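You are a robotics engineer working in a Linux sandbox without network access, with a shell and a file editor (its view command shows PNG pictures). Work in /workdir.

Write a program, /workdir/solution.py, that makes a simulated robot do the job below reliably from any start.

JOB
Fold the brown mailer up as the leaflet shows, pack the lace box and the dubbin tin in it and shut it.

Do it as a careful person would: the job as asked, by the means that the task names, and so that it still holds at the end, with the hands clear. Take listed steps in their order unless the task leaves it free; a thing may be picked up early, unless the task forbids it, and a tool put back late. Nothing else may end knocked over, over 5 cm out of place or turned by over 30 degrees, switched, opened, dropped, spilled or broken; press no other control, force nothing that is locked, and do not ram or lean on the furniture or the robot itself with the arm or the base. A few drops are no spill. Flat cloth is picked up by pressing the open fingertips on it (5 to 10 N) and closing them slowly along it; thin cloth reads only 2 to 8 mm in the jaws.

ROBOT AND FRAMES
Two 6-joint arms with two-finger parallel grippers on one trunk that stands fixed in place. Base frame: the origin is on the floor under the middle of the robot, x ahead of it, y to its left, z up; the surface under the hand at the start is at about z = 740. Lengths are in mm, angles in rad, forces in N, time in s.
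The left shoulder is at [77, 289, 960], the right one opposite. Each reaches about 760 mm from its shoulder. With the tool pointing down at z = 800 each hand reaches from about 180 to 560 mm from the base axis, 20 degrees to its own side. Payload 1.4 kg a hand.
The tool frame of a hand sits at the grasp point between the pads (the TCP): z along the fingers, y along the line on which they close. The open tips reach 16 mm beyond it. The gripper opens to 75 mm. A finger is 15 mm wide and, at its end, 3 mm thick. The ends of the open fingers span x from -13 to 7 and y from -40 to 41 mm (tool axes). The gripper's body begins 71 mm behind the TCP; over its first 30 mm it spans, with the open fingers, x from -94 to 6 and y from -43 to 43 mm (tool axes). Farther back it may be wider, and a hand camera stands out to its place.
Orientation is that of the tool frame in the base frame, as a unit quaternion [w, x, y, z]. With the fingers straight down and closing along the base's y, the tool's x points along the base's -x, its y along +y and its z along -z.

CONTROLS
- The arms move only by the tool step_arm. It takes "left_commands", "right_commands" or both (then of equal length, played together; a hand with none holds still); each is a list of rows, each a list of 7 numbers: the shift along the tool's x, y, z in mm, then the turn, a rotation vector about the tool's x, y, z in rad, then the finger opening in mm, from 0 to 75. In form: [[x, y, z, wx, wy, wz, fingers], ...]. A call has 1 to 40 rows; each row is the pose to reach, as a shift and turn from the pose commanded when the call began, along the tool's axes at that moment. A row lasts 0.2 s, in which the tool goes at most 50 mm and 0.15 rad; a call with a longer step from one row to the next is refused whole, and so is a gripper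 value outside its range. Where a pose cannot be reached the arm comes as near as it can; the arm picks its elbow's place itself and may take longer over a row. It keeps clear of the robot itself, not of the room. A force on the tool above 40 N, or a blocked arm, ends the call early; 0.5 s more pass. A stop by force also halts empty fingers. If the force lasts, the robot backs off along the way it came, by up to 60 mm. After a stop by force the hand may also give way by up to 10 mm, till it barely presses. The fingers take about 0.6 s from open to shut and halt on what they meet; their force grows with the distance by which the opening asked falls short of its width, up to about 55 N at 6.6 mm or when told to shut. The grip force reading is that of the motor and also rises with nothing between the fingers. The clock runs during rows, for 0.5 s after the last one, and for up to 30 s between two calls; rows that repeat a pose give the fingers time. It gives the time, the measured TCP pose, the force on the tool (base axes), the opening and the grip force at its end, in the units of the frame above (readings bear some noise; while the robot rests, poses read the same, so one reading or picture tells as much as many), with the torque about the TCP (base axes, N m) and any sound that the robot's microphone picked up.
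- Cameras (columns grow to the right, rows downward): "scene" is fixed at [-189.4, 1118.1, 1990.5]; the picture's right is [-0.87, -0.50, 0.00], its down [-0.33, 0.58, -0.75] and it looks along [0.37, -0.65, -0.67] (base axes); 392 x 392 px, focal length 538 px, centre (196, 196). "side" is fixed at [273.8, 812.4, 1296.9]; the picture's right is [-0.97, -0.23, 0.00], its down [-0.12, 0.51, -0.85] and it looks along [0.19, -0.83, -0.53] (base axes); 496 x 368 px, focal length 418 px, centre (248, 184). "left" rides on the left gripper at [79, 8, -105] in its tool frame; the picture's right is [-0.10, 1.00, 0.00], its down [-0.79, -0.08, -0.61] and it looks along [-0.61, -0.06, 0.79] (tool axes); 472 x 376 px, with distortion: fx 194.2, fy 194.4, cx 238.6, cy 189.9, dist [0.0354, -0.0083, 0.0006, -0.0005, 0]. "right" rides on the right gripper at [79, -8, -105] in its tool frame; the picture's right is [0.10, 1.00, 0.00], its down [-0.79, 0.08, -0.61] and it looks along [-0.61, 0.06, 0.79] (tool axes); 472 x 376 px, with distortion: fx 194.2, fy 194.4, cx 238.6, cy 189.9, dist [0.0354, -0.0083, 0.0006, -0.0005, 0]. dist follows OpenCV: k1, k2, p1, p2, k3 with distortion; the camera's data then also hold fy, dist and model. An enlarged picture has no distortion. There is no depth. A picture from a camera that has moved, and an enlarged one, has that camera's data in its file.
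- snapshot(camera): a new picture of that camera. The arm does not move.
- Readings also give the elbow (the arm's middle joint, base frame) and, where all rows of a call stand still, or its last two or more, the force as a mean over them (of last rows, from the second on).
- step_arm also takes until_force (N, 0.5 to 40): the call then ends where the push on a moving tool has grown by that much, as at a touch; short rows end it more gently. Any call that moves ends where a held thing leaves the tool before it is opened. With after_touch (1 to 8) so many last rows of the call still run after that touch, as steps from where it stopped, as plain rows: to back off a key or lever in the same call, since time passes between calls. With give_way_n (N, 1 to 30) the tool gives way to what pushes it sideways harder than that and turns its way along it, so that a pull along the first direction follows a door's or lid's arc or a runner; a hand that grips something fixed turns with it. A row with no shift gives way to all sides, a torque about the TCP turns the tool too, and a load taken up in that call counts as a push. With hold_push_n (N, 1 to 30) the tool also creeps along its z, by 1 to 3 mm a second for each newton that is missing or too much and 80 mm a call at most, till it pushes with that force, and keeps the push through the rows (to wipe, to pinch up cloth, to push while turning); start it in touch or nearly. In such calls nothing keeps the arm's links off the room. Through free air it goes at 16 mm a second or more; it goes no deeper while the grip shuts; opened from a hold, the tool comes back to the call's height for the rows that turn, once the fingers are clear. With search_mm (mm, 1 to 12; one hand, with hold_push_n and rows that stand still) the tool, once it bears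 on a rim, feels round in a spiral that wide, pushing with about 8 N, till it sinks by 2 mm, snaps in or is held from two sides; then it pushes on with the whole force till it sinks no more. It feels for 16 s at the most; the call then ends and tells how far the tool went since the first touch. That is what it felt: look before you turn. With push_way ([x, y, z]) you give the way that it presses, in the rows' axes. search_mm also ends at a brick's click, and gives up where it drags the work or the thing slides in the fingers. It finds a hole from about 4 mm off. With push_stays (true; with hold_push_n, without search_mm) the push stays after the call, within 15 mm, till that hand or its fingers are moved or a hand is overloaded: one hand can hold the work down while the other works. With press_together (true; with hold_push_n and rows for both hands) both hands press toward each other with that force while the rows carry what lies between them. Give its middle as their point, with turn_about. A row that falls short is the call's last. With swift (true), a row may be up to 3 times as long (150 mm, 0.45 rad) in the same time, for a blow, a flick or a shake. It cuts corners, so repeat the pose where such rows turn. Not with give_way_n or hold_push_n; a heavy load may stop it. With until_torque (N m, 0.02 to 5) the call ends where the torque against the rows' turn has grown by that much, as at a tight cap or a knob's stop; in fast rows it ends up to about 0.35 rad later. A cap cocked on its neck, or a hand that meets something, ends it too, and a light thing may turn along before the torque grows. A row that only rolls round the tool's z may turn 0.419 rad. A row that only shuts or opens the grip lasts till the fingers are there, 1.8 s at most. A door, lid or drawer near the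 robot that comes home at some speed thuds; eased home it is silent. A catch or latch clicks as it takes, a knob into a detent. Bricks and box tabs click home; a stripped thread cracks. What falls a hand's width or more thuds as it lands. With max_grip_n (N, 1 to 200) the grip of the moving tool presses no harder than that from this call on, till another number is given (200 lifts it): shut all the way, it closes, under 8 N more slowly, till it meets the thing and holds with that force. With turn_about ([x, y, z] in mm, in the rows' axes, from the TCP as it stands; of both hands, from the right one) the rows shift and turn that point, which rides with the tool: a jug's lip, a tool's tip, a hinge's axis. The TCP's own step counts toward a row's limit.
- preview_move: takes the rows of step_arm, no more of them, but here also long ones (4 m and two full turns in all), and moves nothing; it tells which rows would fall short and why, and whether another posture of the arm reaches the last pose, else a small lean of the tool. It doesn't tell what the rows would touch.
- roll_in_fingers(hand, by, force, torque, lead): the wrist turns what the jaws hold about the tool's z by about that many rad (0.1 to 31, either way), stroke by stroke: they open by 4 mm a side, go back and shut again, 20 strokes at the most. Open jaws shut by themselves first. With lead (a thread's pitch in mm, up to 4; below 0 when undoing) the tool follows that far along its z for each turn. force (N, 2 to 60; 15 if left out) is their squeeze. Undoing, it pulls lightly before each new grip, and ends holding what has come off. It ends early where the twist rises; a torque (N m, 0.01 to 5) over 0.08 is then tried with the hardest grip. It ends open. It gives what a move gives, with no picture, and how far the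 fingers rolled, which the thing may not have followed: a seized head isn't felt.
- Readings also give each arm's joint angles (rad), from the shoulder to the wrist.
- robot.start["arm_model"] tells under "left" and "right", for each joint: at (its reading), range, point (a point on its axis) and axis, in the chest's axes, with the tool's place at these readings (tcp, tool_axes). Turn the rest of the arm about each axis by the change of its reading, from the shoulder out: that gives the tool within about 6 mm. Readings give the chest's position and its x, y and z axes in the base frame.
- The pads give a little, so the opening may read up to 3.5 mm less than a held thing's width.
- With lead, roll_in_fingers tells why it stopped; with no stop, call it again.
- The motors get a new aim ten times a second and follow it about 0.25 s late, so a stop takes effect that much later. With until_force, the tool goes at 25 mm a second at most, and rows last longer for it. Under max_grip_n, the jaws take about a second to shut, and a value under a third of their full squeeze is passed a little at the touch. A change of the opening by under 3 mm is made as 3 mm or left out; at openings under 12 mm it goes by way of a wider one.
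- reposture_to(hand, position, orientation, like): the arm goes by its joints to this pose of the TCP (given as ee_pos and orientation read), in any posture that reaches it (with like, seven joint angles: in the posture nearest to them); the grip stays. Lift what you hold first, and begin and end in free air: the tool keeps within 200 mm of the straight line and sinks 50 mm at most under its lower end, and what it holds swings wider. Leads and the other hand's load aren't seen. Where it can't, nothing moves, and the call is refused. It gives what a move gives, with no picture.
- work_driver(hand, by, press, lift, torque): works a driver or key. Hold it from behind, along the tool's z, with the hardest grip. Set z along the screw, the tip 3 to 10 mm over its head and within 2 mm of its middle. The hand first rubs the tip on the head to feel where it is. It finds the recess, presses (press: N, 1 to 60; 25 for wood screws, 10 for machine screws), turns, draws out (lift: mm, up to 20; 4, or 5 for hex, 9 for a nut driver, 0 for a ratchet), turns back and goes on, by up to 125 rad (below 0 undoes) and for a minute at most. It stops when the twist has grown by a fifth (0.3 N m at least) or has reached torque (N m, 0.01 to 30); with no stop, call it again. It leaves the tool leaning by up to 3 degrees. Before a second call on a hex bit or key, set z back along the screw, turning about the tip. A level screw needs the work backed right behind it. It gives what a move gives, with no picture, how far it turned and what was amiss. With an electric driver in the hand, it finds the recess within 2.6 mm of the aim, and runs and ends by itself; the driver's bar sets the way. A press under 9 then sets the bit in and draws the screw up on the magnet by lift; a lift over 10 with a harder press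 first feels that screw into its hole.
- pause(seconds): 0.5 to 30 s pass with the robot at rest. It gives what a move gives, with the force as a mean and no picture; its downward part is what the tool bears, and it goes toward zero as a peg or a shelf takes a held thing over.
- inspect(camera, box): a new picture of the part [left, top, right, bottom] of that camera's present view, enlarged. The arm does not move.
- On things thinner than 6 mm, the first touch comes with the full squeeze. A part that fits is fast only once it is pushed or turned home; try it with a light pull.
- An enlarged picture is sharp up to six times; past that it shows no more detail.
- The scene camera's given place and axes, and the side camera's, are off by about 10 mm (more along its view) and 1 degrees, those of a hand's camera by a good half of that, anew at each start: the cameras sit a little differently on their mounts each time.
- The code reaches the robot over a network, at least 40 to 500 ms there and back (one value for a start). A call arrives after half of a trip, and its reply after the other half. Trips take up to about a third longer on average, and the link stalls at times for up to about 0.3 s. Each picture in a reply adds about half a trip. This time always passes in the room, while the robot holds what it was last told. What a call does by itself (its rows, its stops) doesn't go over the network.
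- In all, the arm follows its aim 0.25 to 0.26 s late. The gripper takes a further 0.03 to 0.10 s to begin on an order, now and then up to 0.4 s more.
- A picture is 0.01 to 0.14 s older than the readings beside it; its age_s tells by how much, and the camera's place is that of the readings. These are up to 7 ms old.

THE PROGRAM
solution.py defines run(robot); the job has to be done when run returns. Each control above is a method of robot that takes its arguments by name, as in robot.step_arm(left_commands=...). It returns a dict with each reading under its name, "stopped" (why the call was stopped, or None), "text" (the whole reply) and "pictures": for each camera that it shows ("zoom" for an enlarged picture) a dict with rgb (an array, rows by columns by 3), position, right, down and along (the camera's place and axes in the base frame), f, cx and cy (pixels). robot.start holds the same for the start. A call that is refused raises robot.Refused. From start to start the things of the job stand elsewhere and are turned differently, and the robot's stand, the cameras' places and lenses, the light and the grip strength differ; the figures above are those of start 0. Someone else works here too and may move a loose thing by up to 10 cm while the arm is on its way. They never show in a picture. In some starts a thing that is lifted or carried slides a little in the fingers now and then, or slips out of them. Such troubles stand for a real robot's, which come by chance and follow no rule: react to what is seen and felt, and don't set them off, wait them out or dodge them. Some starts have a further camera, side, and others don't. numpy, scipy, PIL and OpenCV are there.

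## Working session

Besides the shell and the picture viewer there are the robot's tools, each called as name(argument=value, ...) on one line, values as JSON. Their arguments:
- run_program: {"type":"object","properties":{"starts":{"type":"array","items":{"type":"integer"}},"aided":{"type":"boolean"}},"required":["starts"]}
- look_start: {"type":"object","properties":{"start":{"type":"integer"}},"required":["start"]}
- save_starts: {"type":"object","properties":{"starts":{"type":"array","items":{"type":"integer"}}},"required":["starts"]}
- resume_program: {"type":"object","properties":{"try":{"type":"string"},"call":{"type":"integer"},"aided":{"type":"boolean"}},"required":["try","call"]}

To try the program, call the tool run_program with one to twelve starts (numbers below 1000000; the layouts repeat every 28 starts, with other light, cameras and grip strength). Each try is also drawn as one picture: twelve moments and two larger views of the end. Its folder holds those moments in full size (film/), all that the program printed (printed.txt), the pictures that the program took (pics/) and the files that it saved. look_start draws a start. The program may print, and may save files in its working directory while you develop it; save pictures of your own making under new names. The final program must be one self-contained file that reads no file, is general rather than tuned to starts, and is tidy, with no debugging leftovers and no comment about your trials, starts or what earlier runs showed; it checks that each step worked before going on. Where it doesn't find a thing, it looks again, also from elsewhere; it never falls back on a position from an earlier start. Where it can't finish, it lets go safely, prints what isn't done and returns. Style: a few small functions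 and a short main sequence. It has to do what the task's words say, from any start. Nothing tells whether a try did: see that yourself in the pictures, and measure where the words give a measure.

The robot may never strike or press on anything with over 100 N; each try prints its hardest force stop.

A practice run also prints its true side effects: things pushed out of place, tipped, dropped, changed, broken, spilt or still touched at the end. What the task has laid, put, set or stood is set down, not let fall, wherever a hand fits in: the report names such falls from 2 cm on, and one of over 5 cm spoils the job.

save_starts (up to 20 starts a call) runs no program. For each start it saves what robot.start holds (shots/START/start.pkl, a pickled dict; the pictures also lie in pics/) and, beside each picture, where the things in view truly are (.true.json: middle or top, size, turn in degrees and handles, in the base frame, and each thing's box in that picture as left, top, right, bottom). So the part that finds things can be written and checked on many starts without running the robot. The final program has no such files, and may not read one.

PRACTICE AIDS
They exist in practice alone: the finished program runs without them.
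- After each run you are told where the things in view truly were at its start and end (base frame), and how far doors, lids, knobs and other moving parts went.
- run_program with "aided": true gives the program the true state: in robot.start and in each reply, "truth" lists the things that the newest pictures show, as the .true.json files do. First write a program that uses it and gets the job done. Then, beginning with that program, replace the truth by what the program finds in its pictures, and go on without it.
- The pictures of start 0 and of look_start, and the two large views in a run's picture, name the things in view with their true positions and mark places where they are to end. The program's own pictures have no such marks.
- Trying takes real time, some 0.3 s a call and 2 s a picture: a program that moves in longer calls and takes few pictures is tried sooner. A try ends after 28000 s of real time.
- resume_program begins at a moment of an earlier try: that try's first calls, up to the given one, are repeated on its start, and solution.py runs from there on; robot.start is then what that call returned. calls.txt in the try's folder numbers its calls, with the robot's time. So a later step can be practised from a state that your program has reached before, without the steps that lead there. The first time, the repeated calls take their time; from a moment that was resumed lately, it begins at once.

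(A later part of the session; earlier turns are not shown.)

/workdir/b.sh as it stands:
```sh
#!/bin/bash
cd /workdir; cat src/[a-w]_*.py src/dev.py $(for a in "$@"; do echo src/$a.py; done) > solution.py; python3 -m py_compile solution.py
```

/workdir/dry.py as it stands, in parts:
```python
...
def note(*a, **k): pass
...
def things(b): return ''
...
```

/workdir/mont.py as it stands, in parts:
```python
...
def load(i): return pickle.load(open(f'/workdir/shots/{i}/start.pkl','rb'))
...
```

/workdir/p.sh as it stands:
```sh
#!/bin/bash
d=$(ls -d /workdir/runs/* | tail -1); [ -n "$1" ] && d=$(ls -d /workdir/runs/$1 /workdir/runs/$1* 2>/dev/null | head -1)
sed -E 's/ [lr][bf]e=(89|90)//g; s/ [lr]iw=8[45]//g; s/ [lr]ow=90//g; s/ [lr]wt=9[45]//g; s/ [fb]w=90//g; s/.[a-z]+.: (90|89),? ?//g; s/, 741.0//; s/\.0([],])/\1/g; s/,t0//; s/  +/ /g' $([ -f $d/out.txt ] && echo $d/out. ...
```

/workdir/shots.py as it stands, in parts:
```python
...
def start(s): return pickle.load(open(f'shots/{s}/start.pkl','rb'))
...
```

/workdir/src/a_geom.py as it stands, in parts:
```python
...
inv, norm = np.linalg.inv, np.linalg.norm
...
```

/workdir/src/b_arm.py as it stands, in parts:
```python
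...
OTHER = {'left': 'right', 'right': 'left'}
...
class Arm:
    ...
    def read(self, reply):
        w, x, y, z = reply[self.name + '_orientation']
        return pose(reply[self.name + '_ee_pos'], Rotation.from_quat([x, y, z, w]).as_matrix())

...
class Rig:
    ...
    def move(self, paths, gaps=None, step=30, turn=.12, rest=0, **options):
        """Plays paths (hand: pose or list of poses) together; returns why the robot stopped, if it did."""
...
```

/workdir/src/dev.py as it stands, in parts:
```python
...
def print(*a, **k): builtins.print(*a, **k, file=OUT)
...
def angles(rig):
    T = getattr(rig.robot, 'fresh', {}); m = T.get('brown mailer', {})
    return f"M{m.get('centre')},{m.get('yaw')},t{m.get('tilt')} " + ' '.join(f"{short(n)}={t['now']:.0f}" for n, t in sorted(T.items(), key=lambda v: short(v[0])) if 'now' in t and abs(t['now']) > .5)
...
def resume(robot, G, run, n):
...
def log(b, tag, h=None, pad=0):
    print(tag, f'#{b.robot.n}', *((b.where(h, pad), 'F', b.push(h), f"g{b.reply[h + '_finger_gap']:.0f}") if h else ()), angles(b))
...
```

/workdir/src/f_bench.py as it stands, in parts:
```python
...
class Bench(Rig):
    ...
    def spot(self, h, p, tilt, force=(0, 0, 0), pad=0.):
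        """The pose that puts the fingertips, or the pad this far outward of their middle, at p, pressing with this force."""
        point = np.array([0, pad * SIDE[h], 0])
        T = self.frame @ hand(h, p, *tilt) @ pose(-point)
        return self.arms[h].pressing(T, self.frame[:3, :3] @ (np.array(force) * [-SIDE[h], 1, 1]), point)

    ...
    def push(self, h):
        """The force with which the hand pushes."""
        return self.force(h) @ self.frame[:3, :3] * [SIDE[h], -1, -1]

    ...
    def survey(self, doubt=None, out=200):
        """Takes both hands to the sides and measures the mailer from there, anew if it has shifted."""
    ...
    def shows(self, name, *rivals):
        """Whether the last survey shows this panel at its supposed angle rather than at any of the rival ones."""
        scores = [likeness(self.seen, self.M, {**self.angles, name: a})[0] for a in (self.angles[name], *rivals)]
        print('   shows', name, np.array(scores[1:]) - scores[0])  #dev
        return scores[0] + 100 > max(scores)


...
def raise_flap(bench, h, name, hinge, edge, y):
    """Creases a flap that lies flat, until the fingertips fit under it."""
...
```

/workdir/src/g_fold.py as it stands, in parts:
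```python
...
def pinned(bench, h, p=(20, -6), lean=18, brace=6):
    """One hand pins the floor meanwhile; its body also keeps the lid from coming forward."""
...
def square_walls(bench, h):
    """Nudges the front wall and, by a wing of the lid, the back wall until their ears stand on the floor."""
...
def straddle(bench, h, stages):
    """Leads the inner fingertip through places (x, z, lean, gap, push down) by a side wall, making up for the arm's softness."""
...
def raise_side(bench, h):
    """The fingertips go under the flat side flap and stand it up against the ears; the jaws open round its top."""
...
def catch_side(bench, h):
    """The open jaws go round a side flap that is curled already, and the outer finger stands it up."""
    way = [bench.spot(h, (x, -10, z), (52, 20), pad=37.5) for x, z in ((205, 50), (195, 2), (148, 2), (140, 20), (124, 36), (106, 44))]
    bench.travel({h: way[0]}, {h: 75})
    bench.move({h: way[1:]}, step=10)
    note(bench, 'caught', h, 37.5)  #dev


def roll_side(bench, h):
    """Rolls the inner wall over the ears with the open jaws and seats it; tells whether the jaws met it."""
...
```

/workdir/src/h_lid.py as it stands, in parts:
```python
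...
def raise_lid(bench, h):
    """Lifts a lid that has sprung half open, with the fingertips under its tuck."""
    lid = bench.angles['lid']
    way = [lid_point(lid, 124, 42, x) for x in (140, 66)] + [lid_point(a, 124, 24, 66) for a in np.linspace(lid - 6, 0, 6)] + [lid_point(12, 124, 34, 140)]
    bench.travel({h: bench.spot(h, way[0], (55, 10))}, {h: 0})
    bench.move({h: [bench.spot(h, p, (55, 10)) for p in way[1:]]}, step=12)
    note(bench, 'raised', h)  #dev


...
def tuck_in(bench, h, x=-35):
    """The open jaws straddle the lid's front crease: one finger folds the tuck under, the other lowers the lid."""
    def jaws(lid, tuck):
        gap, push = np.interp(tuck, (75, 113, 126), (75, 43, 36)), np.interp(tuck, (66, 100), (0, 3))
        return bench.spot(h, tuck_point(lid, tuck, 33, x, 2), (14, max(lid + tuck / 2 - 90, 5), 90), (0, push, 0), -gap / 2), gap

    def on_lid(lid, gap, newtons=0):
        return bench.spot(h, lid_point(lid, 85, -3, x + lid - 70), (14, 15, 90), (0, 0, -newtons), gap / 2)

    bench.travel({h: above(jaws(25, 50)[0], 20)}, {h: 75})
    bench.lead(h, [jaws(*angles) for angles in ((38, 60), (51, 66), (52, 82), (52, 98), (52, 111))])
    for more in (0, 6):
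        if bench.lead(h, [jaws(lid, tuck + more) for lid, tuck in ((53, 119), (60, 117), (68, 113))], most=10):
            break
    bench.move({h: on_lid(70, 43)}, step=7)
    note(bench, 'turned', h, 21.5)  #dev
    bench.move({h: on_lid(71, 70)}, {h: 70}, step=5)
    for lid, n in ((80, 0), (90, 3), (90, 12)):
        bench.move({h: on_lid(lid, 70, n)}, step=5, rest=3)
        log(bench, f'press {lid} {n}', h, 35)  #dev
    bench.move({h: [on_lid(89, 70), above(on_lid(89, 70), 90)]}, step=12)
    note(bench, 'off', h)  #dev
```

```bash
cd /workdir && for s in 3 8 9 15 16 17 21 22 24 26 27; do ./p.sh 065_start$s | sed -n '/== lock_sides/,/== crease_lid/p' | grep '^pinched' | grep -oE ' g[0-9]+' | tr '\n' ' '; done; echo
sed -i 's/(55, 10))}, {h: 0})/(55, 7))}, {h: 0})/; s/bench.spot(h, p, (55, 10)) for p in way/bench.spot(h, p, (55, 7)) for p in way/' src/h_lid.py
cat > src/x_res.py <<'E'
def again_sides(b):
    h = 'right'; parts = [f'{h} {part}' for part in ('outer', 'top', 'inner')]
    b.angles.update(zip(parts, (50, 40, 65))); b.survey({'lid': 6, parts[0]: 20})
    with pinned(b, OTHER[h]):
        square_walls(b, h); catch_side(b, h); print('met', roll_side(b, h), b.clicks)
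    b.angles.update(zip(parts, (90, 90, 90))); b.survey({'lid': 6}); b.shows(parts[0], 30, 50, 70)
    h = 'left'
    with pinned(b, OTHER[h]):
        raise_flap(b, h, h + ' inner', 165, 229, -16); raise_side(b, h); print('met', roll_side(b, h), b.clicks)
    note(b, 'end')
CASES = [('065_start0', 413, again_sides), ('065_start17', 658, shut)]
def main(robot, G):
    for run, n, fn in CASES:
        d = pickle.load(open(f'/workdir/runs/{run}/log.pkl', 'rb'))
        ts = [e['r']['time'] for e in d['log'] if e['n'] <= n and 'time' in e['r']]
        if abs(ts[-1] - robot.start.get('time', 0)) < 60:
            b, M = resume(robot, G, run, n)
            if fn is shut: b.angles.update(lid=56, tuck=67)
            fn(b); print('END', things(b)); return
    print('no case', robot.start.get('time'))
E
./b.sh x_res; sed -n '409,415p' runs/065_start0/calls.txt; sed -n '654,660p' runs/065_start17/calls.txt
```

```text
 g8  g8  g8  g8  g8  g8  g8  g8  g8  g8  g3  g9  g9  g8  g8  g8  g8  g8  g8  g9  g9  g8  g8 
409 763.3 s step_arm
410 767.1 s step_arm
411 768.7 s step_arm
412 768.7 s snapshot
413 768.8 s snapshot
414 771.6 s step_arm
415 773.4 s step_arm
654 1408.4 s step_arm
655 1410.2 s step_arm
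656 1414.8 s step_arm
657 1415.2 s snapshot
658 1415.9 s snapshot
659 1419.6 s step_arm
660 1420.9 s step_arm
```

resume_program(try="065_start0", call=413, aided=true)

```text
start 0: the program ran to its end; ended at 952 s after 118 calls; force stops 1, the hardest at 40 N; side effects: none; picture: runs/066_start0/film.png
truly, at the start (base frame, mm): brown mailer middle [411.0, -49.0, 741.0], turned -98.0 degrees; lace box middle [647.0, -268.0, 748.0], turned -96.0 degrees; brown mailer inside top [415.0, -50.0, 743.0], turned -98.0 degrees; dubbin tin middle [428.0, 370.0, 749.0], turned 167.0 degrees; brown mailer left front ear middle [340.0, 84.0, 741.0], turned to -0.0 degrees (shut 90.0, open 0.0); brown mailer left wall top middle [435.0, 114.0, 741.0], turned to 0.0 degrees (shut 90.0, open 0.0); brown mailer left outer wall middle [430.0, 80.0, 741.0], turned to -0.0 degrees (shut 90.0, open 0.0); brown mailer left inner wall middle [440.0, 148.0, 741.0], turned to 0.0 degrees (shut 90.0, open 0.0); brown mailer front wall middle [322.0, -36.0, 741.0], turned to 0.0 degrees (shut 90.0, open 0.0); brown mailer left back ear middle [517.0, 58.0, 741.0], turned to 0.0 degrees (shut 90.0, open 0.0); brown mailer back wall middle [501.0, -62.0, 741.0], turned to -0.0 degrees (shut 90.0, open 0.0); brown mailer right front ear middle [305.0, -156.0, 741.0], turned to -0.0 degrees (shut 90.0, open 0.0); brown mailer right inner wall middle [382.0, -246.0, 741.0], turned to 0.0 degrees (shut 90.0, open 0.0); brown mailer left lid wing middle [605.0, 34.0, 741.0], turned to 0.0 degrees (shut 90.0, open 0.0); brown mailer right outer wall middle [392.0, -178.0, 741.0], turned to -0.0 degrees (shut 90.0, open 0.0); brown mailer right wall top middle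 [387.0, -212.0, 741.0], turned to 0.0 degrees (shut 90.0, open 0.0)
truly, at the end (base frame, mm): brown mailer middle [373.0, 9.0, 741.0], turned -91.0 degrees; lace box middle [355.0, -463.0, 748.0], turned 180.0 degrees; brown mailer inside top [377.0, 9.0, 743.0], turned -91.0 degrees; dubbin tin middle [392.0, 447.0, 749.0], turned 167.0 degrees; brown mailer left wall top middle [375.0, 105.0, 804.0], turned to 94.6 degrees (shut 90.0, open 0.0); brown mailer left lid wing middle [471.0, 118.0, 852.0], turned to 0.0 degrees (shut 90.0, open 0.0); brown mailer left outer wall middle [375.0, 108.0, 773.0], turned to 89.6 degrees (shut 90.0, open 0.0); brown mailer right wall top middle [371.0, -131.0, 792.0], turned to 39.3 degrees (shut 90.0, open 0.0); brown mailer right inner wall middle [371.0, -102.0, 807.0], turned to 69.5 degrees (shut 90.0, open 0.0); brown mailer left front ear middle [341.0, 105.0, 773.0], turned to 89.5 degrees (shut 90.0, open 0.0); brown mailer left inner wall middle [374.0, 101.0, 773.0], turned to 84.7 degrees (shut 90.0, open 0.0); brown mailer left back ear middle [409.0, 104.0, 773.0], turned to 89.5 degrees (shut 90.0, open 0.0); brown mailer right lid wing middle [467.0, -102.0, 852.0], turned to 1.3 degrees (shut 90.0, open 0.0); brown mailer right front ear middle [338.0, -87.0, 773.0], turned to 85.9 degrees (shut 90.0, open 0.0); brown mailer right outer wall middle [371.0, -110.0, 765.0], turned to 48.5 degrees (shut 90.0, open 0.0); brown mailer right back ear middle [406.0, -89.0, 773.0], turned to 84.4 degrees (shut 90.0, open 0.0)
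truly, parts that move: brown mailer left front ear turns from 90 (shut) to 0 (open) degrees: -0 at the start, -56.9 to 150.7 on the way, 89.5 at the end; brown mailer left wall top turns from 90 (shut) to 0 (open) degrees: 0 at the start, -0.7 to 98.8 on the way, 94.6 at the end; brown mailer left outer wall turns from 90 (shut) to 0 (open) degrees: -0 at the start, -0 to 90.4 on the way, 89.6 at the end; brown mailer left inner wall turns from 90 (shut) to 0 (open) degrees: 0 at the start, -0.4 to 109.5 on the way, 84.7 at the end; brown mailer front wall turns from 90 (shut) to 0 (open) degrees: 0 at the start, 0 to 154.5 on the way, 88.1 at the end; brown mailer left back ear turns from 90 (shut) to 0 (open) degrees: 0 at the start, -70.1 to 148.8 on the way, 89.5 at the end; brown mailer back wall turns from 90 (shut) to 0 (open) degrees: -0 at the start, -0.1 to 158.5 on the way, 87.5 at the end; brown mailer right front ear turns from 90 (shut) to 0 (open) degrees: -0 at the start, -56.9 to 151.3 on the way, 85.9 at the end
met True 2
end #531 M[373.0, 9.0, 741.0],-91.0,t0 lbe=90 lfe=90 liw=85 low=90 lwt=95 rbe=84 rfe=86 riw=70 rlw=1 row=48 rwt=39
END lac[355.0, -463.0, 748.0],180.0,t0 inM[472.2  -9.8   5. ] dub[392.0, 447.0, 749.0],167.0,t0 inM[-438.3   11.4    6. ]
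```

resume_program(try="065_start17", call=658, aided=true)

```text
start 17: the program ran to its end; ended at 1515 s after 53 calls; force stops 2, the hardest at 42 N; side effects: none; picture: runs/067_start17/film.png
truly, at the start (base frame, mm): brown mailer middle [472.0, -21.0, 741.0], turned -54.0 degrees; lace box middle [424.0, -321.0, 748.0], turned -128.0 degrees; brown mailer inside top [476.0, -18.0, 743.0], turned -54.0 degrees; dubbin tin middle [582.0, 330.0, 749.0], turned 136.0 degrees; brown mailer front wall middle [399.0, -74.0, 741.0], turned to 0.0 degrees (shut 90.0, open 0.0); brown mailer right front ear middle [471.0, -171.0, 741.0], turned to -0.0 degrees (shut 90.0, open 0.0); brown mailer left front ear middle [329.0, 25.0, 741.0], turned to -0.0 degrees (shut 90.0, open 0.0); brown mailer right outer wall middle [549.0, -126.0, 741.0], turned to -0.0 degrees (shut 90.0, open 0.0); brown mailer right wall top middle [569.0, -154.0, 741.0], turned to 0.0 degrees (shut 90.0, open 0.0); brown mailer right inner wall middle [589.0, -182.0, 741.0], turned to 0.0 degrees (shut 90.0, open 0.0); brown mailer left outer wall middle [396.0, 85.0, 741.0], turned to -0.0 degrees (shut 90.0, open 0.0); brown mailer back wall middle [546.0, 33.0, 741.0], turned to -0.0 degrees (shut 90.0, open 0.0); brown mailer right back ear middle [616.0, -66.0, 741.0], turned to 0.0 degrees (shut 90.0, open 0.0); brown mailer left wall top middle [376.0, 113.0, 741.0], turned to 0.0 degrees (shut 90.0, open 0.0); brown mailer left inner wall middle [355.0, 141.0, 741.0], turned to 0.0 degrees (shut 90.0, open 0.0); brown mailer left back ear middle [473.0, 130.0, 741.0], turned to 0.0 degrees (shut 90.0, open 0.0)
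truly, at the end (base frame, mm): brown mailer middle [382.0, -9.0, 741.0], turned -89.0 degrees; lace box middle [390.0, -32.0, 751.0], turned -90.0 degrees; brown mailer inside top [386.0, -8.0, 743.0], turned -89.0 degrees; dubbin tin middle [383.0, 42.0, 752.0], turned 47.0 degrees; brown mailer right wall top middle [383.0, -104.0, 804.0], turned to 94.4 degrees (shut 90.0, open 0.0); brown mailer left wall top middle [380.0, 87.0, 804.0], turned to 93.0 degrees (shut 90.0, open 0.0); brown mailer right outer wall middle [384.0, -107.0, 773.0], turned to 89.6 degrees (shut 90.0, open 0.0); brown mailer right front ear middle [350.0, -104.0, 772.0], turned to 89.5 degrees (shut 90.0, open 0.0); brown mailer left front ear middle [347.0, 86.0, 772.0], turned to 89.5 degrees (shut 90.0, open 0.0); brown mailer left outer wall middle [380.0, 90.0, 773.0], turned to 89.6 degrees (shut 90.0, open 0.0); brown mailer left lid wing middle [381.0, 79.0, 779.0], turned to 89.1 degrees (shut 90.0, open 0.0); brown mailer right inner wall middle [383.0, -100.0, 773.0], turned to 84.9 degrees (shut 90.0, open 0.0); brown mailer right lid wing middle [384.0, -94.0, 779.0], turned to 93.5 degrees (shut 90.0, open 0.0); brown mailer left inner wall middle [380.0, 83.0, 773.0], turned to 86.4 degrees (shut 90.0, open 0.0); brown mailer right back ear middle [416.0, -103.0, 771.0], turned to 89.5 degrees (shut 90.0, open 0.0); brown mailer left back ear middle [412.0, 87.0, 771.0], turned to 89.5 degrees (shut 90.0, open 0.0)
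truly, parts that move: brown mailer front wall turns from 90 (shut) to 0 (open) degrees: 0 at the start, 0 to 156.7 on the way, 89.2 at the end; brown mailer right front ear turns from 90 (shut) to 0 (open) degrees: -0 at the start, -64.1 to 151.7 on the way, 89.5 at the end; brown mailer left front ear turns from 90 (shut) to 0 (open) degrees: -0 at the start, -64.1 to 151 on the way, 89.5 at the end; brown mailer right outer wall turns from 90 (shut) to 0 (open) degrees: -0 at the start, -0 to 90.4 on the way, 89.6 at the end; brown mailer right wall top turns from 90 (shut) to 0 (open) degrees: 0 at the start, -0.7 to 98.6 on the way, 94.4 at the end; brown mailer right inner wall turns from 90 (shut) to 0 (open) degrees: 0 at the start, 0 to 105.4 on the way, 84.9 at the end; brown mailer left outer wall turns from 90 (shut) to 0 (open) degrees: -0 at the start, -0 to 90.4 on the way, 89.6 at the end; brown mailer back wall turns from 90 (shut) to 0 (open) degrees: -0 at the start, -0 to 158.5 on the way, 91.2 at the end
off #707 [-18.  -60.  142.6] F [-0.9  0.1  0.6] g69 M[382.0, -9.0, 741.0],-89.0,t0 bw=91 fw=89 l=91 lbe=90 lfe=90 liw=86 llw=89 low=90 lwt=93 rlw=94 r
  survey [374.3   0.3] -88.5 [('lid', 88), ('tuck', 86)] 0.04 #711 M[382.0, -9.0, 741.0],-89.0,t0 lbe=90 lfe=90 liw=86 llw=89 low=90 lwt=93 rbe=90 rfe
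END lac[390.0, -32.0, 751.0],-90.0,t0 inM[23.1  7.6  8. ] dub[383.0, 42.0, 752.0],47.0,t0 inM[-51.    1.9   9. ]
```

```bash
cd /workdir; ./p.sh 066_start0 | cut -c1-170 | head -50; ./p.sh 067_start17 | sed -E 's/ (liw|llw|rlw|lwt|rwt|riw)=[0-9]+//g' | cut -c1-170
```

```text
 survey [370.8 18.7] -90.5 [('lid', -45), ('right outer', 46)] 0.02 #416 M[373, 8],-92 lbe=85 lfe=86 rbe=84 rfe=86 riw=65 row=47 rwt=39
nudge #428 [ 72.6 -59. 45.9] F [ 0.4 1.1 -0.9] g0 M[373, 8],-92 bw=86 l=-40 lbe=85 lfe=86 rbe=84 rfe=86 riw=65 row=47 rwt=39
nudged #429 [171.6 -88.9 108.9] F [-0.5 -0.8 0.5] g0 M[373, 8],-92 bw=86 l=-40 lbe=85 lfe=86 rbe=84 rfe=86 riw=65 row=47 rwt=39
nudge #431 [122.5 104.8 124.1] F [ 0.6 -3.3 -0.5] g0 M[373, 7],-92 bw=92 l=-24 lbe=85 lfe=86 rbe=88 rfe=86 riw=65 rlw=5 rwt=39
nudged #432 [189.5 135.5 133.2] F [-0.3 2.5 0.2] g0 M[373, 7],-92 l=-32 lbe=85 lfe=86 rbe=87 rfe=86 riw=65 rlw=1 row=47
caught #434 [110.2 -10.5 41.1] F [-0.7 -0.6 1.2] g75 M[373, 7],-92 bw=89 fw=89 lbe=85 lfe=86 riw=65 rlw=1 row=80 rwt=39
jaw 80 75 lag[-6.7 5.9 11.7] #437 [ 81.6 -12.3 71.5] F [-1.3 -0. 2. ] g40 M[373, 7],-92 bw=89 fw=89 lbe=85 lfe=86 riw=65 rlw=1 row=78 rwt=39
jaw 76 66 lag[-6.7 5.9 11.7] #438 [ 77.6 -11.1 65.7] F [-1.3 0.7 -0.1] g40 M[373, 7],-92 bw=89 fw=89 lbe=85 lfe=86 riw=65 rlw=1 row=81 rwt=39
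jaw 73 58 lag[-6.3 5.5 10. ] #440 [72.4 -8.8 59.4] F [-0.4 -0.3 -1.5] g40 M[373, 7],-92 bw=89 fw=89 lbe=85 lfe=86 riw=69 rlw=1 row=88 rwt=41
jaw 71 51 lag[-7.3 4.6 8.9] #442 [71.7 -8.4 52.7] F [-1.9 0.7 -2.4] g36 M[373, 7],-92 bw=89 fw=89 lbe=85 lfe=86 riw=77 rlw=1 rwt=48
jaw 71 43 lag[-8.1 4. 7.6] #444 [71.2 -8.2 45.1] F [-2. -0.1 -3.2] g33 M[373, 7],-92 bw=89 fw=89 lbe=85 lfe=86 rlw=1 rwt=52
jaw 73 34 lag[-9.3 3.6 6. ] #446 [73.2 -9.5 35.5] F [-3.2 1. -2.9] g29 M[373, 7],-92 bw=89 fw=89 lbe=85 lfe=86 riw=92 rlw=1 rwt=56
jaw 72 26 lag[-4.1 0.3 0.7] #449 [70. -8.1 26.9] F [-1.3 -0.5 -1.4] g33 M[373, 7],-92 bw=89 fw=89 lbe=85 lfe=86 riw=94 rlw=1 row=88 rwt=57
jaw 70 19 lag[ 1.5 -3.8 -0.4] #452 [67.6 -7.7 18.7] F [ 1.3 -2. 0.4] g36 M[373, 7],-91 bw=89 fw=89 lbe=85 lfe=86 riw=96 rlw=1 row=88 rwt=57
pinched #453 [97.5 -8.7 17.8] F [0.5 0.1 5.9] g8 M[373, 7],-91 bw=89 fw=89 lbe=85 lfe=86 riw=116 rlw=1 rwt=64
grip 200 #454 [95.9 -8.3 19.1] F [ -0.7 -0.3 -22.1] g8 M[373, 7],-92 bw=89 fw=89 lbe=85 lfe=86 riw=117 rlw=1 rwt=63
grip 26 #455 [97.1 -9.4 18.1] F [ -1.7 0.8 -21.2] g9 M[373, 7],-92 bw=89 fw=89 lbe=85 lfe=86 riw=116 rlw=1 rwt=63
grip 19 #456 [96.7 -7.6 18.1] F [ -0.4 -0.8 -18.5] g9 M[373, 7],-92 bw=89 fw=89 lbe=85 lfe=86 riw=116 rlw=1 rwt=64
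grip 13 #457 [95.9 -9. 16.2] F [ 0.2 -0.1 -13.5] g9 M[373, 7],-92 bw=89 fw=89 lbe=85 lfe=86 riw=115 rlw=1 rwt=65
press 0 #462 [75.7 0.5 61.7] F [-0.4 0.8 -1.9] g0 M[373, 7],-92 bw=89 fw=89 l=-33 lbe=85 lfe=86 rbe=86 rfe=87 riw=78 rlw=1 row=49 rwt=42
press 10 #463 [74.9 0.6 62.1] F [-1. 1.3 -9. ] g0 M[373, 7],-92 bw=89 fw=89 l=-33 lbe=85 lfe=86 rbe=86 rfe=87 riw=79 rlw=1 row=49 rwt=42
press 20 #464 [74.6 1.2 62.3] F [ 2.6 -1.9 -16.5] g0 M[373, 7],-92 bw=89 fw=89 l=-33 lbe=85 lfe=86 rbe=87 rfe=88 riw=83 rlw=1 row=49 rwt=38
press 25 #465 [74.5 -0.9 61.9] F [ 1.2 -1.4 -21.7] g0 M[373, 7],-92 bw=89 fw=89 l=-33 lbe=85 lfe=86 rlw=1 row=50 rwt=35
press 29 #466 [73.8 -0.8 61.2] F [ 1.7 -3. -22.1] g0 M[373, 7],-92 bw=89 fw=89 l=-33 lbe=85 lfe=86 rbe=91 rfe=91 riw=86 rlw=1 row=50 rwt=35
press 33 #467 [74.3 -1.8 59.7] F [ 2.6 -1.5 -24.2] g0 M[373, 7],-92 bw=89 fw=89 l=-33 lbe=85 lfe=86 rbe=91 rfe=92 riw=86 rlw=1 row=50 rwt=34
press 37 #468 [75.8 -1.5 58.1] F [ 3.5 -1.5 -26.3] g0 M[373, 7],-92 bw=89 fw=89 l=-33 lbe=85 lfe=86 rbe=91 rfe=92 riw=87 rlw=1 row=50 rwt=34
met True 0
 survey [370.4 16.7] -90.7 [('lid', -35)] 0.02 #474 M[373, 7],-92 lbe=85 lfe=86 rbe=86 rfe=86 riw=69 rlw=1 row=47 rwt=38
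 shows right outer [-1168 1286 539]
 seen #485 [369.2 17.9] -90.9 {} | true M[373, 7],-92 bw=89 fw=89 lbe=85 lfe=86 rbe=86 rfe=86 riw=77 row=47 rwt=42
 low -8 -4.4 #490 [227.5 -18.5 -4. ] F [-14.4 1.7 -0.8] g75 M[373, 7],-92 bw=89 fw=89 lbe=85 lfe=86 rbe=86 rfe=86 riw=76 row=47 rwt=42
 arc 18 [226. -16.8 13.1] [-13.4 0.3 -1.9]
 arc 36 [218.9 -16.5 30.3] [-10.4 -0.1 -3.3]
 arc 54 [208. -15.8 44.9] [-8. -0.6 -6.5]
 seen #496 [369.2 18. ] -90.6 {'li': 12} | true M[373, 7],-92 bw=89 fw=89 lbe=85 lfe=86 liw=12 lwt=-1 rbe=86 rfe=86 riw=76 row=47 rwt=42
side up #500 [127.6 -8.7 86.6] F [-1.6 0.8 0.4] g40 M[373, 7],-92 bw=88 fw=89 lbe=87 lfe=87 liw=22 low=64 lwt=7 rbe=85 rfe=86 riw=76 row=47
jaw 100 85 lag[-1.6 1.1 1. ] #502 [100.7 -11.2 83.8] F [-1.2 -0.1 0.2] g40 M[373, 7],-92 bw=88 fw=89 liw=20 low=84 lwt=6 rbe=85 rfe=86 riw=76 row=47
jaw 88 82 lag[-1.6 1.1 1. ] #503 [ 88.2 -11. 81.5] F [-1.9 1. -2.5] g40 M[373, 7],-92 bw=88 fw=89 liw=22 lwt=8 rbe=85 rfe=86 riw=76 row=47
jaw 80 75 lag[0. 0. 0.] #504 [ 80.3 -10.7 75.1] F [-1. 1.7 -6.3] g40 M[373, 7],-92 bw=88 fw=89 liw=32 lwt=26 rbe=85 rfe=86 riw=76 row=47
jaw 76 66 lag[0. 0. 0.] #505 [ 75.3 -10.1 66.5] F [-0.7 0.3 -5.3] g40 M[373, 7],-92 bw=88 fw=89 liw=32 lwt=55 rbe=85 rfe=86 riw=76 row=47
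jaw 73 58 lag[0. 0. 0.] #506 [ 72.6 -10. 58.9] F [-0.9 -0.5 -4.7] g40 M[373, 7],-92 bw=88 fw=89 liw=29 lwt=78 rbe=85 rfe=86 riw=76 row=47 rwt=42
jaw 71 51 lag[0. 0. 0.] #507 [ 70.5 -10.7 51.2] F [-0.5 0.7 -2.7] g37 M[373, 7],-92 bw=88 fw=89 liw=28 lwt=92 rbe=85 rfe=86 riw=76 row=47 rwt=42
jaw 71 43 lag[0. 0. 0.] #508 [69.6 -9.5 43.1] F [ 0.7 -1.2 -2.3] g34 M[373, 7],-92 bw=88 fw=89 liw=36 lwt=99 rbe=85 rfe=86 riw=76 row=47 rwt=42
jaw 73 34 lag[ 1.6 1.1 -0.3] #510 [ 70.8 -11.2 33.9] F [ 1.4 1.8 -2.1] g29 M[373, 7],-92 bw=88 fw=89 liw=48 lwt=99 rbe=85 rfe=86 riw=76 row=47 rwt=42
jaw 72 26 lag[ 6.7 0. -2. ] #513 [70.6 -8.7 26.1] F [ 1.8 0.5 -1.7] g33 M[373, 7],-92 bw=88 fw=89 liw=54 lwt=99 rbe=85 rfe=86 riw=76 row=47 rwt=42
jaw 70 19 lag[ 6.7 0. -2. ] #514 [70. -8.7 18.9] F [-1.2 1. -1.6] g36 M[373, 7],-92 bw=88 fw=89 liw=57 low=89 lwt=98 rbe=85 rfe=86 riw=76 row=47 rwt=42
STOP 515 stopped in row 2 (right hand): the force on the tool passed its limit at 40 N (the readings are from after the stop); the commanded pose is now the measured one
pinched #517 [ 94.2 -10. 19.2] F [ 0.6 -1.4 6.3] g8 M[373, 9, 742],-91 bw=87 fw=87 liw=110 lwt=71 rbe=84 rfe=86 riw=76 row=48 rwt=42
grip 200 #518 [94.7 -9.8 19. ] F [ -0.4 2.6 -23.6] g8 M[373, 9],-91 bw=87 fw=87 liw=109 lwt=71 rbe=84 rfe=86 riw=76 row=48 rwt=42
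grip 26 #519 [93.7 -8.9 19.3] F [ 1.3 1.6 -21.8] g9 M[373, 9],-91 bw=87 fw=87 liw=108 lwt=73 rbe=84 rfe=86 riw=76 row=48 rwt=42
nudged #660 [101. -2.5 46.5] F [-0.5 0.2 0.9] g0 M[382, -8],-89 bw=91 fw=91 l=53 tf=52
raised #674 [140.5 1.2 172.3] F [-0. -0.8 0.7] g0 M[382, -8],-89 fw=91 l=22 tf=47
lid -20 #677 [ 49.8 95.6 142.9] F [-0. -3.7 0.2] g0 M[382, -8],-89 fw=91 l=22 tf=47
lid 0 #678 [ 50.3 64. 150.3] F [-0.6 -2.1 0.9] g0 M[382, -8],-89 fw=91 l=22 tf=47
lid 15 #679 [ 49.6 39.6 148.7] F [-0.3 -1.9 -0. ] g0 M[382, -8],-89 fw=91 l=22 tf=47
lid 30 #680 [ 50.4 18.8 141.2] F [-0.8 -2.5 0.3] g0 M[382, -8],-89 l=33 tf=47
lid 45 #681 [ 49.7 -0.6 127.2] F [ 0.4 -2.9 0.5] g0 M[382, -8],-89 l=46 tf=47
lid 60 #682 [ 49.7 -15.5 110.8] F [-0.1 -2.1 -0.3] g0 M[382, -8],-89 l=60 tf=47
let go #683 [129.9 21.5 155. ] F [-0.3 0.6 -0.8] g0 M[382, -8],-89 bw=91 fw=91 l=33 tf=47
lead lag[ 1.7 -0.4 3.1] #686 [-33.5 -7.3 150.6] F [-0.9 0.7 0.8] g74 M[382, -8],-89 bw=91 fw=91 l=40 tf=59
lead lag[ 1.7 -0.4 3.1] #687 [-35. -22.6 123.4] F [ 1.4 -1.3 -0.4] g75 M[382, -8],-89 bw=91 fw=91 l=53 tf=62
lead lag[10.9 6.6 4.2] #690 [-32.8 -20.2 112.9] F [-1.9 3. -1.2] g69 M[382, -8],-89 fw=91 l=54 tf=77
lead lag[14. 13.6 6.8] #693 [-33.3 -17.2 112.2] F [-3.9 4.1 -1.1] g56 M[382, -8],-89 bw=89 fw=91 l=53 tf=98
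lead lag[14. 14. 10.5] #696 [-34.5 -14.7 110.2] F [-2.2 3. -1. ] g45 M[382, -8],-89 bw=88 fw=91 l=54 tf=110
lead lag[9.8 0.2 7.2] #699 [-34.2 -14.2 110.9] F [-0.3 4.3 -2.5] g39 M[382, -8],-89 bw=88 fw=91 l=54 tf=117
lead lag[9.8 0.2 7.2] #700 [-35.2 -18.8 98.5] F [ 1.7 1.8 -1. ] g39 M[382, -8],-89 bw=88 fw=91 l=62 tf=118
lead lag[9.8 0.2 7.2] #701 [-35.1 -22.6 87.6] F [ 1.2 2.4 -1.7] g42 M[382, -8],-89 bw=88 fw=91 l=69 tf=116
turned #702 [-33.8 -13.4 95.3] F [-2.2 -0.6 -0.9] g42 M[382, -8],-89 l=68 tf=103
press 80 0 #704 [-32.5 -16. 81. ] F [ 2.5 -1.3 -1.6] g70 M[382, -8],-89 bw=91 l=78 tf=99
press 90 3 #705 [-20. -22.2 64.3] F [ 1. -0.4 -1.7] g70 M[382, -8],-89 fw=89 l=90 tf=89
press 90 12 #706 [-19.9 -23.6 62.5] F [ 1.5 0.6 -12.2] g70 M[382, -9],-89 fw=89 l=91 tf=88
off #707 [-18. -60. 142.6] F [-0.9 0.1 0.6] g69 M[382, -9],-89 bw=91 fw=89 l=91 tf=88
 survey [374.3 0.3] -88.5 [('lid', 88), ('tuck', 86)] 0.04 #711 M[382, -9],-89
END lac[390, -32, 751],-90 inM[23.1 7.6 8. ] dub[383, 42, 752],47,t0 inM[-51. 1.9 9. ]
```

```bash
cd /workdir && python3 - <<'E'
def sub(f, a, b):
    s = open(f).read(); assert s.count(a) == 1, (f, a, s.count(a)); open(f, 'w').write(s.replace(a, b))
G, H = 'src/g_fold.py', 'src/h_lid.py'
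sub(G, '''    """The open jaws go round a side flap that is curled already, and the outer finger stands it up."""''',
       '''    """The open jaws go round a side flap that is curled already: one finger stands it up, the other bears on its top crease."""''')
sub(G, '''    note(bench, 'caught', h, 37.5)  #dev
''', '''    bench.move({h: bench.spot(h, (102, -10, 54), (48, 20), pad=15)}, {h: 30}, step=8, rest=4)
    note(bench, 'caught', h, 15)  #dev
    straddle(bench, h, ((85, 68, 48, 27, 3), (85, 62, 48, 27, 9), (84, 57, 48, 27, 14), (83, 53, 48, 28, 17)))
''')
sub(H, "(52, 98), (52, 111))", "(52, 98), (52, 109))")
sub(H, "((53, 119), (60, 117), (68, 113))", "((53, 115), (60, 115), (68, 111))")
sub('src/x_res.py', '''    h = 'left'
    with pinned(b, OTHER[h]):
        raise_flap(b, h, h + ' inner', 165, 229, -16); raise_side(b, h); print('met', roll_side(b, h), b.clicks)
''', '')
E
./b.sh x_res
```

```text
(no output)
```

resume_program(try="065_start0", call=413, aided=true)

```text
start 0: the program ran to its end; ended at 879 s after 72 calls; force stops 0; side effects: none; picture: runs/068_start0/film.png
truly, at the start (base frame, mm): brown mailer middle [411.0, -49.0, 741.0], turned -98.0 degrees; lace box middle [647.0, -268.0, 748.0], turned -96.0 degrees; brown mailer inside top [415.0, -50.0, 743.0], turned -98.0 degrees; dubbin tin middle [428.0, 370.0, 749.0], turned 167.0 degrees; brown mailer left front ear middle [340.0, 84.0, 741.0], turned to -0.0 degrees (shut 90.0, open 0.0); brown mailer left wall top middle [435.0, 114.0, 741.0], turned to 0.0 degrees (shut 90.0, open 0.0); brown mailer left outer wall middle [430.0, 80.0, 741.0], turned to -0.0 degrees (shut 90.0, open 0.0); brown mailer left inner wall middle [440.0, 148.0, 741.0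], turned to 0.0 degrees (shut 90.0, open 0.0); brown mailer front wall middle [322.0, -36.0, 741.0], turned to 0.0 degrees (shut 90.0, open 0.0); brown mailer left back ear middle [517.0, 58.0, 741.0], turned to 0.0 degrees (shut 90.0, open 0.0); brown mailer back wall middle [501.0, -62.0, 741.0], turned to -0.0 degrees (shut 90.0, open 0.0); brown mailer right front ear middle [305.0, -156.0, 741.0], turned to -0.0 degrees (shut 90.0, open 0.0); brown mailer right inner wall middle [382.0, -246.0, 741.0], turned to 0.0 degrees (shut 90.0, open 0.0); brown mailer left lid wing middle [605.0, 34.0, 741.0], turned to 0.0 degrees (shut 90.0, open 0.0); brown mailer right outer wall middle [392.0, -178.0, 741.0], turned to -0.0 degrees (shut 90.0, open 0.0); brown mailer right wall top middle [387.0, -212.0, 741.0], turned to 0.0 degrees (shut 90.0, open 0.0)
truly, at the end (base frame, mm): brown mailer middle [373.0, 7.0, 741.0], turned -91.0 degrees; lace box middle [355.0, -463.0, 748.0], turned 180.0 degrees; brown mailer inside top [377.0, 7.0, 743.0], turned -91.0 degrees; dubbin tin middle [392.0, 447.0, 749.0], turned 167.0 degrees; brown mailer right wall top middle [370.0, -133.0, 792.0], turned to 37.4 degrees (shut 90.0, open 0.0); brown mailer right inner wall middle [371.0, -105.0, 808.0], turned to 69.8 degrees (shut 90.0, open 0.0); brown mailer left inner wall middle [379.0, 206.0, 742.0], turned to -0.0 degrees (shut 90.0, open 0.0); brown mailer right outer wall middle [370.0, -112.0, 765.0], turned to 48.8 degrees (shut 90.0, open 0.0); brown mailer left wall top middle [378.0, 172.0, 742.0], turned to -0.1 degrees (shut 90.0, open 0.0); brown mailer right front ear middle [338.0, -89.0, 772.0], turned to 86.0 degrees (shut 90.0, open 0.0); brown mailer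 right lid wing middle [462.0, -106.0, 853.0], turned to 1.4 degrees (shut 90.0, open 0.0); brown mailer left front ear middle [343.0, 104.0, 772.0], turned to 86.2 degrees (shut 90.0, open 0.0); brown mailer left lid wing middle [468.0, 115.0, 853.0], turned to 0.0 degrees (shut 90.0, open 0.0); brown mailer left outer wall middle [377.0, 137.0, 742.0], turned to 0.2 degrees (shut 90.0, open 0.0); brown mailer right back ear middle [404.0, -91.0, 772.0], turned to 86.0 degrees (shut 90.0, open 0.0); brown mailer left back ear middle [409.0, 103.0, 772.0], turned to 85.1 degrees (shut 90.0, open 0.0)
truly, parts that move: brown mailer left front ear turns from 90 (shut) to 0 (open) degrees: -0 at the start, -0 to 86.2 on the way, 86.2 at the end; brown mailer left wall top turns from 90 (shut) to 0 (open) degrees: 0 at the start, -0.1 to 0 on the way, -0.1 at the end; brown mailer left outer wall turns from 90 (shut) to 0 (open) degrees: -0 at the start, -0 to 0.2 on the way, 0.2 at the end; brown mailer left inner wall turns from 90 (shut) to 0 (open) degrees: 0 at the start, 0 to 0 on the way, -0 at the end; brown mailer front wall turns from 90 (shut) to 0 (open) degrees: 0 at the start, 0 to 89.6 on the way, 89.3 at the end; brown mailer left back ear turns from 90 (shut) to 0 (open) degrees: 0 at the start, 0 to 85.1 on the way, 85.1 at the end; brown mailer back wall turns from 90 (shut) to 0 (open) degrees: -0 at the start, -0 to 92.3 on the way, 89.3 at the end; brown mailer right front ear turns from 90 (shut) to 0 (open) degrees: -0 at the start, -0 to 94.2 on the way, 86 at the end
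   shows right outer [-1506  1287   559]
end #485 M[373.0, 7.0, 741.0],-91.0,t0 lbe=85 lfe=86 rbe=86 rfe=86 riw=70 rlw=1 row=49 rwt=37
END lac[355.0, -463.0, 748.0],180.0,t0 inM[470.2  -9.8   5. ] dub[392.0, 447.0, 749.0],167.0,t0 inM[-440.3   11.3    6. ]
```

```bash
cd /workdir; ./p.sh | sed -E 's/ (lbe|lfe|rlw)=[0-9]+//g' | cut -c1-170
```

```text
 survey [370.8 18.7] -90.5 [('lid', -45), ('right outer', 45)] 0.02 #416 M[373, 8],-92 rbe=84 rfe=86 riw=65 row=47 rwt=39
nudge #428 [ 72.7 -59.3 46. ] F [ 0.4 0.9 -0.1] g0 M[373, 8],-92 bw=86 l=-40 rbe=84 rfe=86 riw=65 row=47 rwt=39
nudged #429 [171.9 -89.5 108.8] F [-0.5 0.8 -1.2] g0 M[373, 8],-92 bw=86 l=-40 rbe=84 rfe=86 riw=65 row=47 rwt=39
nudge #431 [122.5 104.9 124.5] F [-0.2 -3. -0.6] g0 M[373, 7],-92 bw=92 l=-24 rbe=88 rfe=86 riw=65 rwt=39
nudged #432 [189.8 135.5 133.6] F [0.5 2.1 0.2] g0 M[373, 7],-92 l=-32 rbe=87 rfe=86 riw=65 row=47
caught #435 [103.9 -10.6 52.3] F [0.2 1. 1.4] g30 M[373, 7],-92 bw=89 fw=89 riw=65 row=88 rwt=39
jaw 85 68 lag[-4. 4.2 8.4] #438 [ 86.9 -11.6 64.6] F [-0.9 0.4 2.1] g27 M[373, 7],-92 bw=89 fw=89 riw=66 row=87 rwt=40
jaw 85 62 lag[-8.2 7.4 12. ] #441 [ 86.3 -12.2 57. ] F [-1.7 -0. 0.5] g27 M[373, 7],-92 bw=89 fw=89 riw=79 row=86 rwt=51
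STOP 443 stopped in row 1 (right hand): the held thing left the tool; the commanded pose is now the measured one
jaw 84 57 lag[-9.4 10.1 12. ] #445 [ 84.2 -10.8 52.7] F [ -4. 2.1 -10.5] g28 M[373, 7],-91 bw=89 fw=89 riw=83 row=87 rwt=56
jaw 83 53 lag[-9.4 10.1 12. ] #446 [ 82.5 -10.7 50.5] F [ -5.6 2. -14.5] g29 M[373, 7],-91 bw=89 fw=89 riw=82 row=88 rwt=72
jaw 80 75 lag[-7.5 6.1 12. ] #449 [ 81.5 -12.2 72.4] F [-0.9 1.3 1.2] g40 M[373, 7],-91 bw=89 fw=89 riw=65 row=78 rwt=40
jaw 76 66 lag[-7.5 6.1 12. ] #450 [ 77.4 -10.8 64.8] F [-1.1 1.3 -0.2] g40 M[373, 7],-91 bw=89 fw=89 riw=65 row=81 rwt=40
jaw 73 58 lag[-9.5 3.9 11.3] #452 [72.6 -7.6 59.3] F [-2.3 -1.9 -0.5] g40 M[373, 7],-91 bw=89 fw=89 riw=70 row=87 rwt=42
jaw 71 51 lag[-10.6 3. 10.2] #454 [71.6 -8.1 51.8] F [-3.6 -0.6 -2.6] g36 M[373, 7],-91 bw=89 fw=89 riw=77 rwt=48
jaw 71 43 lag[-10.6 3. 10.2] #455 [70.9 -8.3 44.3] F [-3.8 -0.9 -2.6] g33 M[373, 7],-91 bw=89 fw=89 rwt=53
jaw 73 34 lag[-11.5 2.6 6.4] #458 [72.1 -9.1 35.7] F [-1. -0.5 -1.7] g29 M[373, 7],-91 bw=89 fw=89 riw=92 rwt=57
jaw 72 26 lag[-9.2 2. 3.8] #460 [ 70. -10. 26.7] F [-1.5 0.5 -0.8] g31 M[373, 7],-91 bw=89 fw=89 riw=94 row=89 rwt=57
jaw 70 19 lag[-4.3 -2. 0.8] #463 [66.7 -7.9 19.2] F [-0.1 -1.5 0.3] g34 M[373, 7],-91 bw=89 fw=89 riw=96 rwt=58
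pinched #464 [98.1 -8.8 17.2] F [-0.7 -1.6 6.2] g8 M[373, 7],-91 bw=89 fw=89 riw=117 rwt=63
grip 200 #465 [97.5 -9.3 17.6] F [ -0.7 1. -23.8] g8 M[373, 7],-91 bw=89 fw=89 riw=117 rwt=63
grip 26 #466 [97.3 -9.2 17.8] F [ -0.6 1. -24.6] g9 M[373, 7],-91 bw=89 fw=89 riw=117 rwt=63
grip 19 #467 [96.8 -8.4 16.8] F [ 0. -0.7 -19.2] g9 M[373, 7],-91 bw=89 fw=89 riw=116 rwt=64
grip 13 #468 [97.8 -9.8 14.1] F [ -0.4 -0.1 -13.5] g9 M[373, 7],-91 bw=89 fw=89 riw=115 rwt=65
press 0 #473 [75.8 0.2 62.5] F [ 0.6 -0.4 -2.7] g0 M[373, 7],-91 bw=89 fw=89 l=-33 rbe=86 rfe=87 riw=78 row=49 rwt=42
press 10 #474 [73.9 0.2 62.6] F [ -0.5 -0.7 -12. ] g0 M[373, 7],-91 bw=89 fw=89 l=-33 rbe=87 rfe=88 riw=80 row=50 rwt=40
press 20 #475 [74.1 -0.4 62.3] F [ 0.8 -1. -17. ] g0 M[373, 7],-91 bw=89 fw=89 l=-33 row=50 rwt=36
press 25 #476 [74.7 -1.9 61.6] F [ 2.6 -1.4 -19.8] g0 M[373, 7],-91 bw=89 fw=89 l=-33 rbe=91 rfe=91 riw=86 row=51 rwt=35
press 29 #477 [75.3 -1.4 60.9] F [ 2.3 -0.5 -24. ] g0 M[373, 7],-91 bw=89 fw=89 l=-33 rbe=93 rfe=93 riw=87 row=51 rwt=34
press 33 #478 [75.3 -1.3 59.6] F [ 2.5 -3.5 -24.1] g0 M[373, 7],-91 bw=89 fw=89 l=-33 rbe=93 rfe=94 riw=87 row=51 rwt=34
press 37 #479 [74.6 -2.9 59.1] F [ 3.8 -0.2 -30.1] g0 M[373, 7],-91 bw=89 fw=89 l=-33 rbe=94 rfe=94 riw=89 row=51 rwt=32
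met True 0
 survey [370.8 17.5] -90.6 [('lid', -35)] 0.02 #485 M[373, 7],-91 rbe=86 rfe=86 riw=70 row=49 rwt=37
 shows right outer [-1506 1287 559]
end #485 M[373, 7],-91 rbe=86 rfe=86 riw=70 row=49 rwt=37
END lac[355, -463, 748],180 inM[470.2 -9.8 5. ] dub[392, 447, 749],167,t0 inM[-440.3 11.3 6. ]
```

```bash
cd /workdir && python3 - <<'E'
def sub(f, a, b):
    s = open(f).read(); assert s.count(a) == 1, (f, a, s.count(a)); open(f, 'w').write(s.replace(a, b))
G = 'src/g_fold.py'
sub(G, '''    bench.move({h: bench.spot(h, (102, -10, 54), (48, 20), pad=15)}, {h: 30}, step=8, rest=4)
    note(bench, 'caught', h, 15)  #dev
    straddle(bench, h, ((85, 68, 48, 27, 3), (85, 62, 48, 27, 9), (84, 57, 48, 27, 14), (83, 53, 48, 28, 17)))
''', '''    for z, newtons in ((76, 0), (64, 4), (60, 12), (58, 20), (57, 26), (57, 31)):
        bench.move({h: bench.spot(h, (84, -10, z), (62, 15), (0, 0, -newtons), -18)}, {h: 36}, step=5, rest=3)
        note(bench, 'bear', h, -18)  #dev
        if norm(bench.push(h)) > 22:
            break
    bench.move({h: bench.spot(h, (84, -10, 74), (55, 18), pad=-18)}, step=8)
''')
E
./b.sh x_res; python3 t.py "[(370,740,0,0,0,0),(370,740,0,11,0,0),(370,740,0,-11,0,3)]" "[lambda b: (b.hold('left',(20,-6),(18,15),23,130,6), catch_side(b,'right'), roll_side(b,'right'))]" 10 2>&1 | cut -c1-200 | head -70
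```

```text
===== 370 740 0 [0, 0, 0]
===== 370 740 0 [11, 0, 0]
===== 370 740 0 [-11, 0, 3]
```

resume_program(try="065_start0", call=413, aided=true)

```text
start 0: the program ran to its end; ended at 875 s after 66 calls; force stops 0; side effects: none; picture: runs/069_start0/film.png
truly, at the start (base frame, mm): brown mailer middle [411.0, -49.0, 741.0], turned -98.0 degrees; lace box middle [647.0, -268.0, 748.0], turned -96.0 degrees; brown mailer inside top [415.0, -50.0, 743.0], turned -98.0 degrees; dubbin tin middle [428.0, 370.0, 749.0], turned 167.0 degrees; brown mailer left front ear middle [340.0, 84.0, 741.0], turned to -0.0 degrees (shut 90.0, open 0.0); brown mailer left wall top middle [435.0, 114.0, 741.0], turned to 0.0 degrees (shut 90.0, open 0.0); brown mailer left outer wall middle [430.0, 80.0, 741.0], turned to -0.0 degrees (shut 90.0, open 0.0); brown mailer left inner wall middle [440.0, 148.0, 741.0], turned to 0.0 degrees (shut 90.0, open 0.0); brown mailer front wall middle [322.0, -36.0, 741.0], turned to 0.0 degrees (shut 90.0, open 0.0); brown mailer left back ear middle [517.0, 58.0, 741.0], turned to 0.0 degrees (shut 90.0, open 0.0); brown mailer back wall middle [501.0, -62.0, 741.0], turned to -0.0 degrees (shut 90.0, open 0.0); brown mailer right front ear middle [305.0, -156.0, 741.0], turned to -0.0 degrees (shut 90.0, open 0.0); brown mailer right inner wall middle [382.0, -246.0, 741.0], turned to 0.0 degrees (shut 90.0, open 0.0); brown mailer left lid wing middle [605.0, 34.0, 741.0], turned to 0.0 degrees (shut 90.0, open 0.0); brown mailer right outer wall middle [392.0, -178.0, 741.0], turned to -0.0 degrees (shut 90.0, open 0.0); brown mailer right wall top middle [387.0, -212.0, 741.0], turned to 0.0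 degrees (shut 90.0, open 0.0)
truly, at the end (base frame, mm): brown mailer middle [373.0, 7.0, 741.0], turned -92.0 degrees; lace box middle [355.0, -463.0, 748.0], turned 180.0 degrees; brown mailer inside top [377.0, 7.0, 743.0], turned -92.0 degrees; dubbin tin middle [392.0, 447.0, 749.0], turned 167.0 degrees; brown mailer right wall top middle [370.0, -133.0, 792.0], turned to 41.5 degrees (shut 90.0, open 0.0); brown mailer right inner wall middle [370.0, -105.0, 807.0], turned to 67.6 degrees (shut 90.0, open 0.0); brown mailer left inner wall middle [379.0, 206.0, 742.0], turned to -0.0 degrees (shut 90.0, open 0.0); brown mailer right outer wall middle [370.0, -112.0, 765.0], turned to 48.4 degrees (shut 90.0, open 0.0); brown mailer right lid wing middle [461.0, -106.0, 853.0], turned to 1.4 degrees (shut 90.0, open 0.0); brown mailer right front ear middle [338.0, -89.0, 772.0], turned to 86.2 degrees (shut 90.0, open 0.0); brown mailer left wall top middle [378.0, 172.0, 742.0], turned to -0.1 degrees (shut 90.0, open 0.0); brown mailer left lid wing middle [468.0, 115.0, 853.0], turned to 0.0 degrees (shut 90.0, open 0.0); brown mailer left front ear middle [343.0, 104.0, 772.0], turned to 86.2 degrees (shut 90.0, open 0.0); brown mailer right back ear middle [404.0, -91.0, 772.0], turned to 86.0 degrees (shut 90.0, open 0.0); brown mailer left outer wall middle [377.0, 137.0, 742.0], turned to 0.2 degrees (shut 90.0, open 0.0); brown mailer left back ear middle [409.0, 103.0, 772.0], turned to 85.1 degrees (shut 90.0, open 0.0)
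truly, parts that move: brown mailer left front ear turns from 90 (shut) to 0 (open) degrees: -0 at the start, -0 to 86.2 on the way, 86.2 at the end; brown mailer left wall top turns from 90 (shut) to 0 (open) degrees: 0 at the start, -0.1 to 0 on the way, -0.1 at the end; brown mailer left outer wall turns from 90 (shut) to 0 (open) degrees: -0 at the start, -0 to 0.2 on the way, 0.2 at the end; brown mailer left inner wall turns from 90 (shut) to 0 (open) degrees: 0 at the start, 0 to 0 on the way, -0 at the end; brown mailer front wall turns from 90 (shut) to 0 (open) degrees: 0 at the start, 0 to 89.7 on the way, 89.4 at the end; brown mailer left back ear turns from 90 (shut) to 0 (open) degrees: 0 at the start, 0 to 85.1 on the way, 85.1 at the end; brown mailer back wall turns from 90 (shut) to 0 (open) degrees: -0 at the start, -0 to 92.3 on the way, 89.3 at the end; brown mailer right front ear turns from 90 (shut) to 0 (open) degrees: -0 at the start, -0 to 91.4 on the way, 86.2 at the end
   shows right outer [-1531  1264   579]
end #479 M[373.0, 7.0, 741.0],-92.0,t0 lbe=85 lfe=86 rbe=86 rfe=86 riw=68 rlw=1 row=48 rwt=42
END lac[355.0, -463.0, 748.0],180.0,t0 inM[470.3  -1.6   5. ] dub[392.0, 447.0, 749.0],167.0,t0 inM[-440.4    3.6    6. ]
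```

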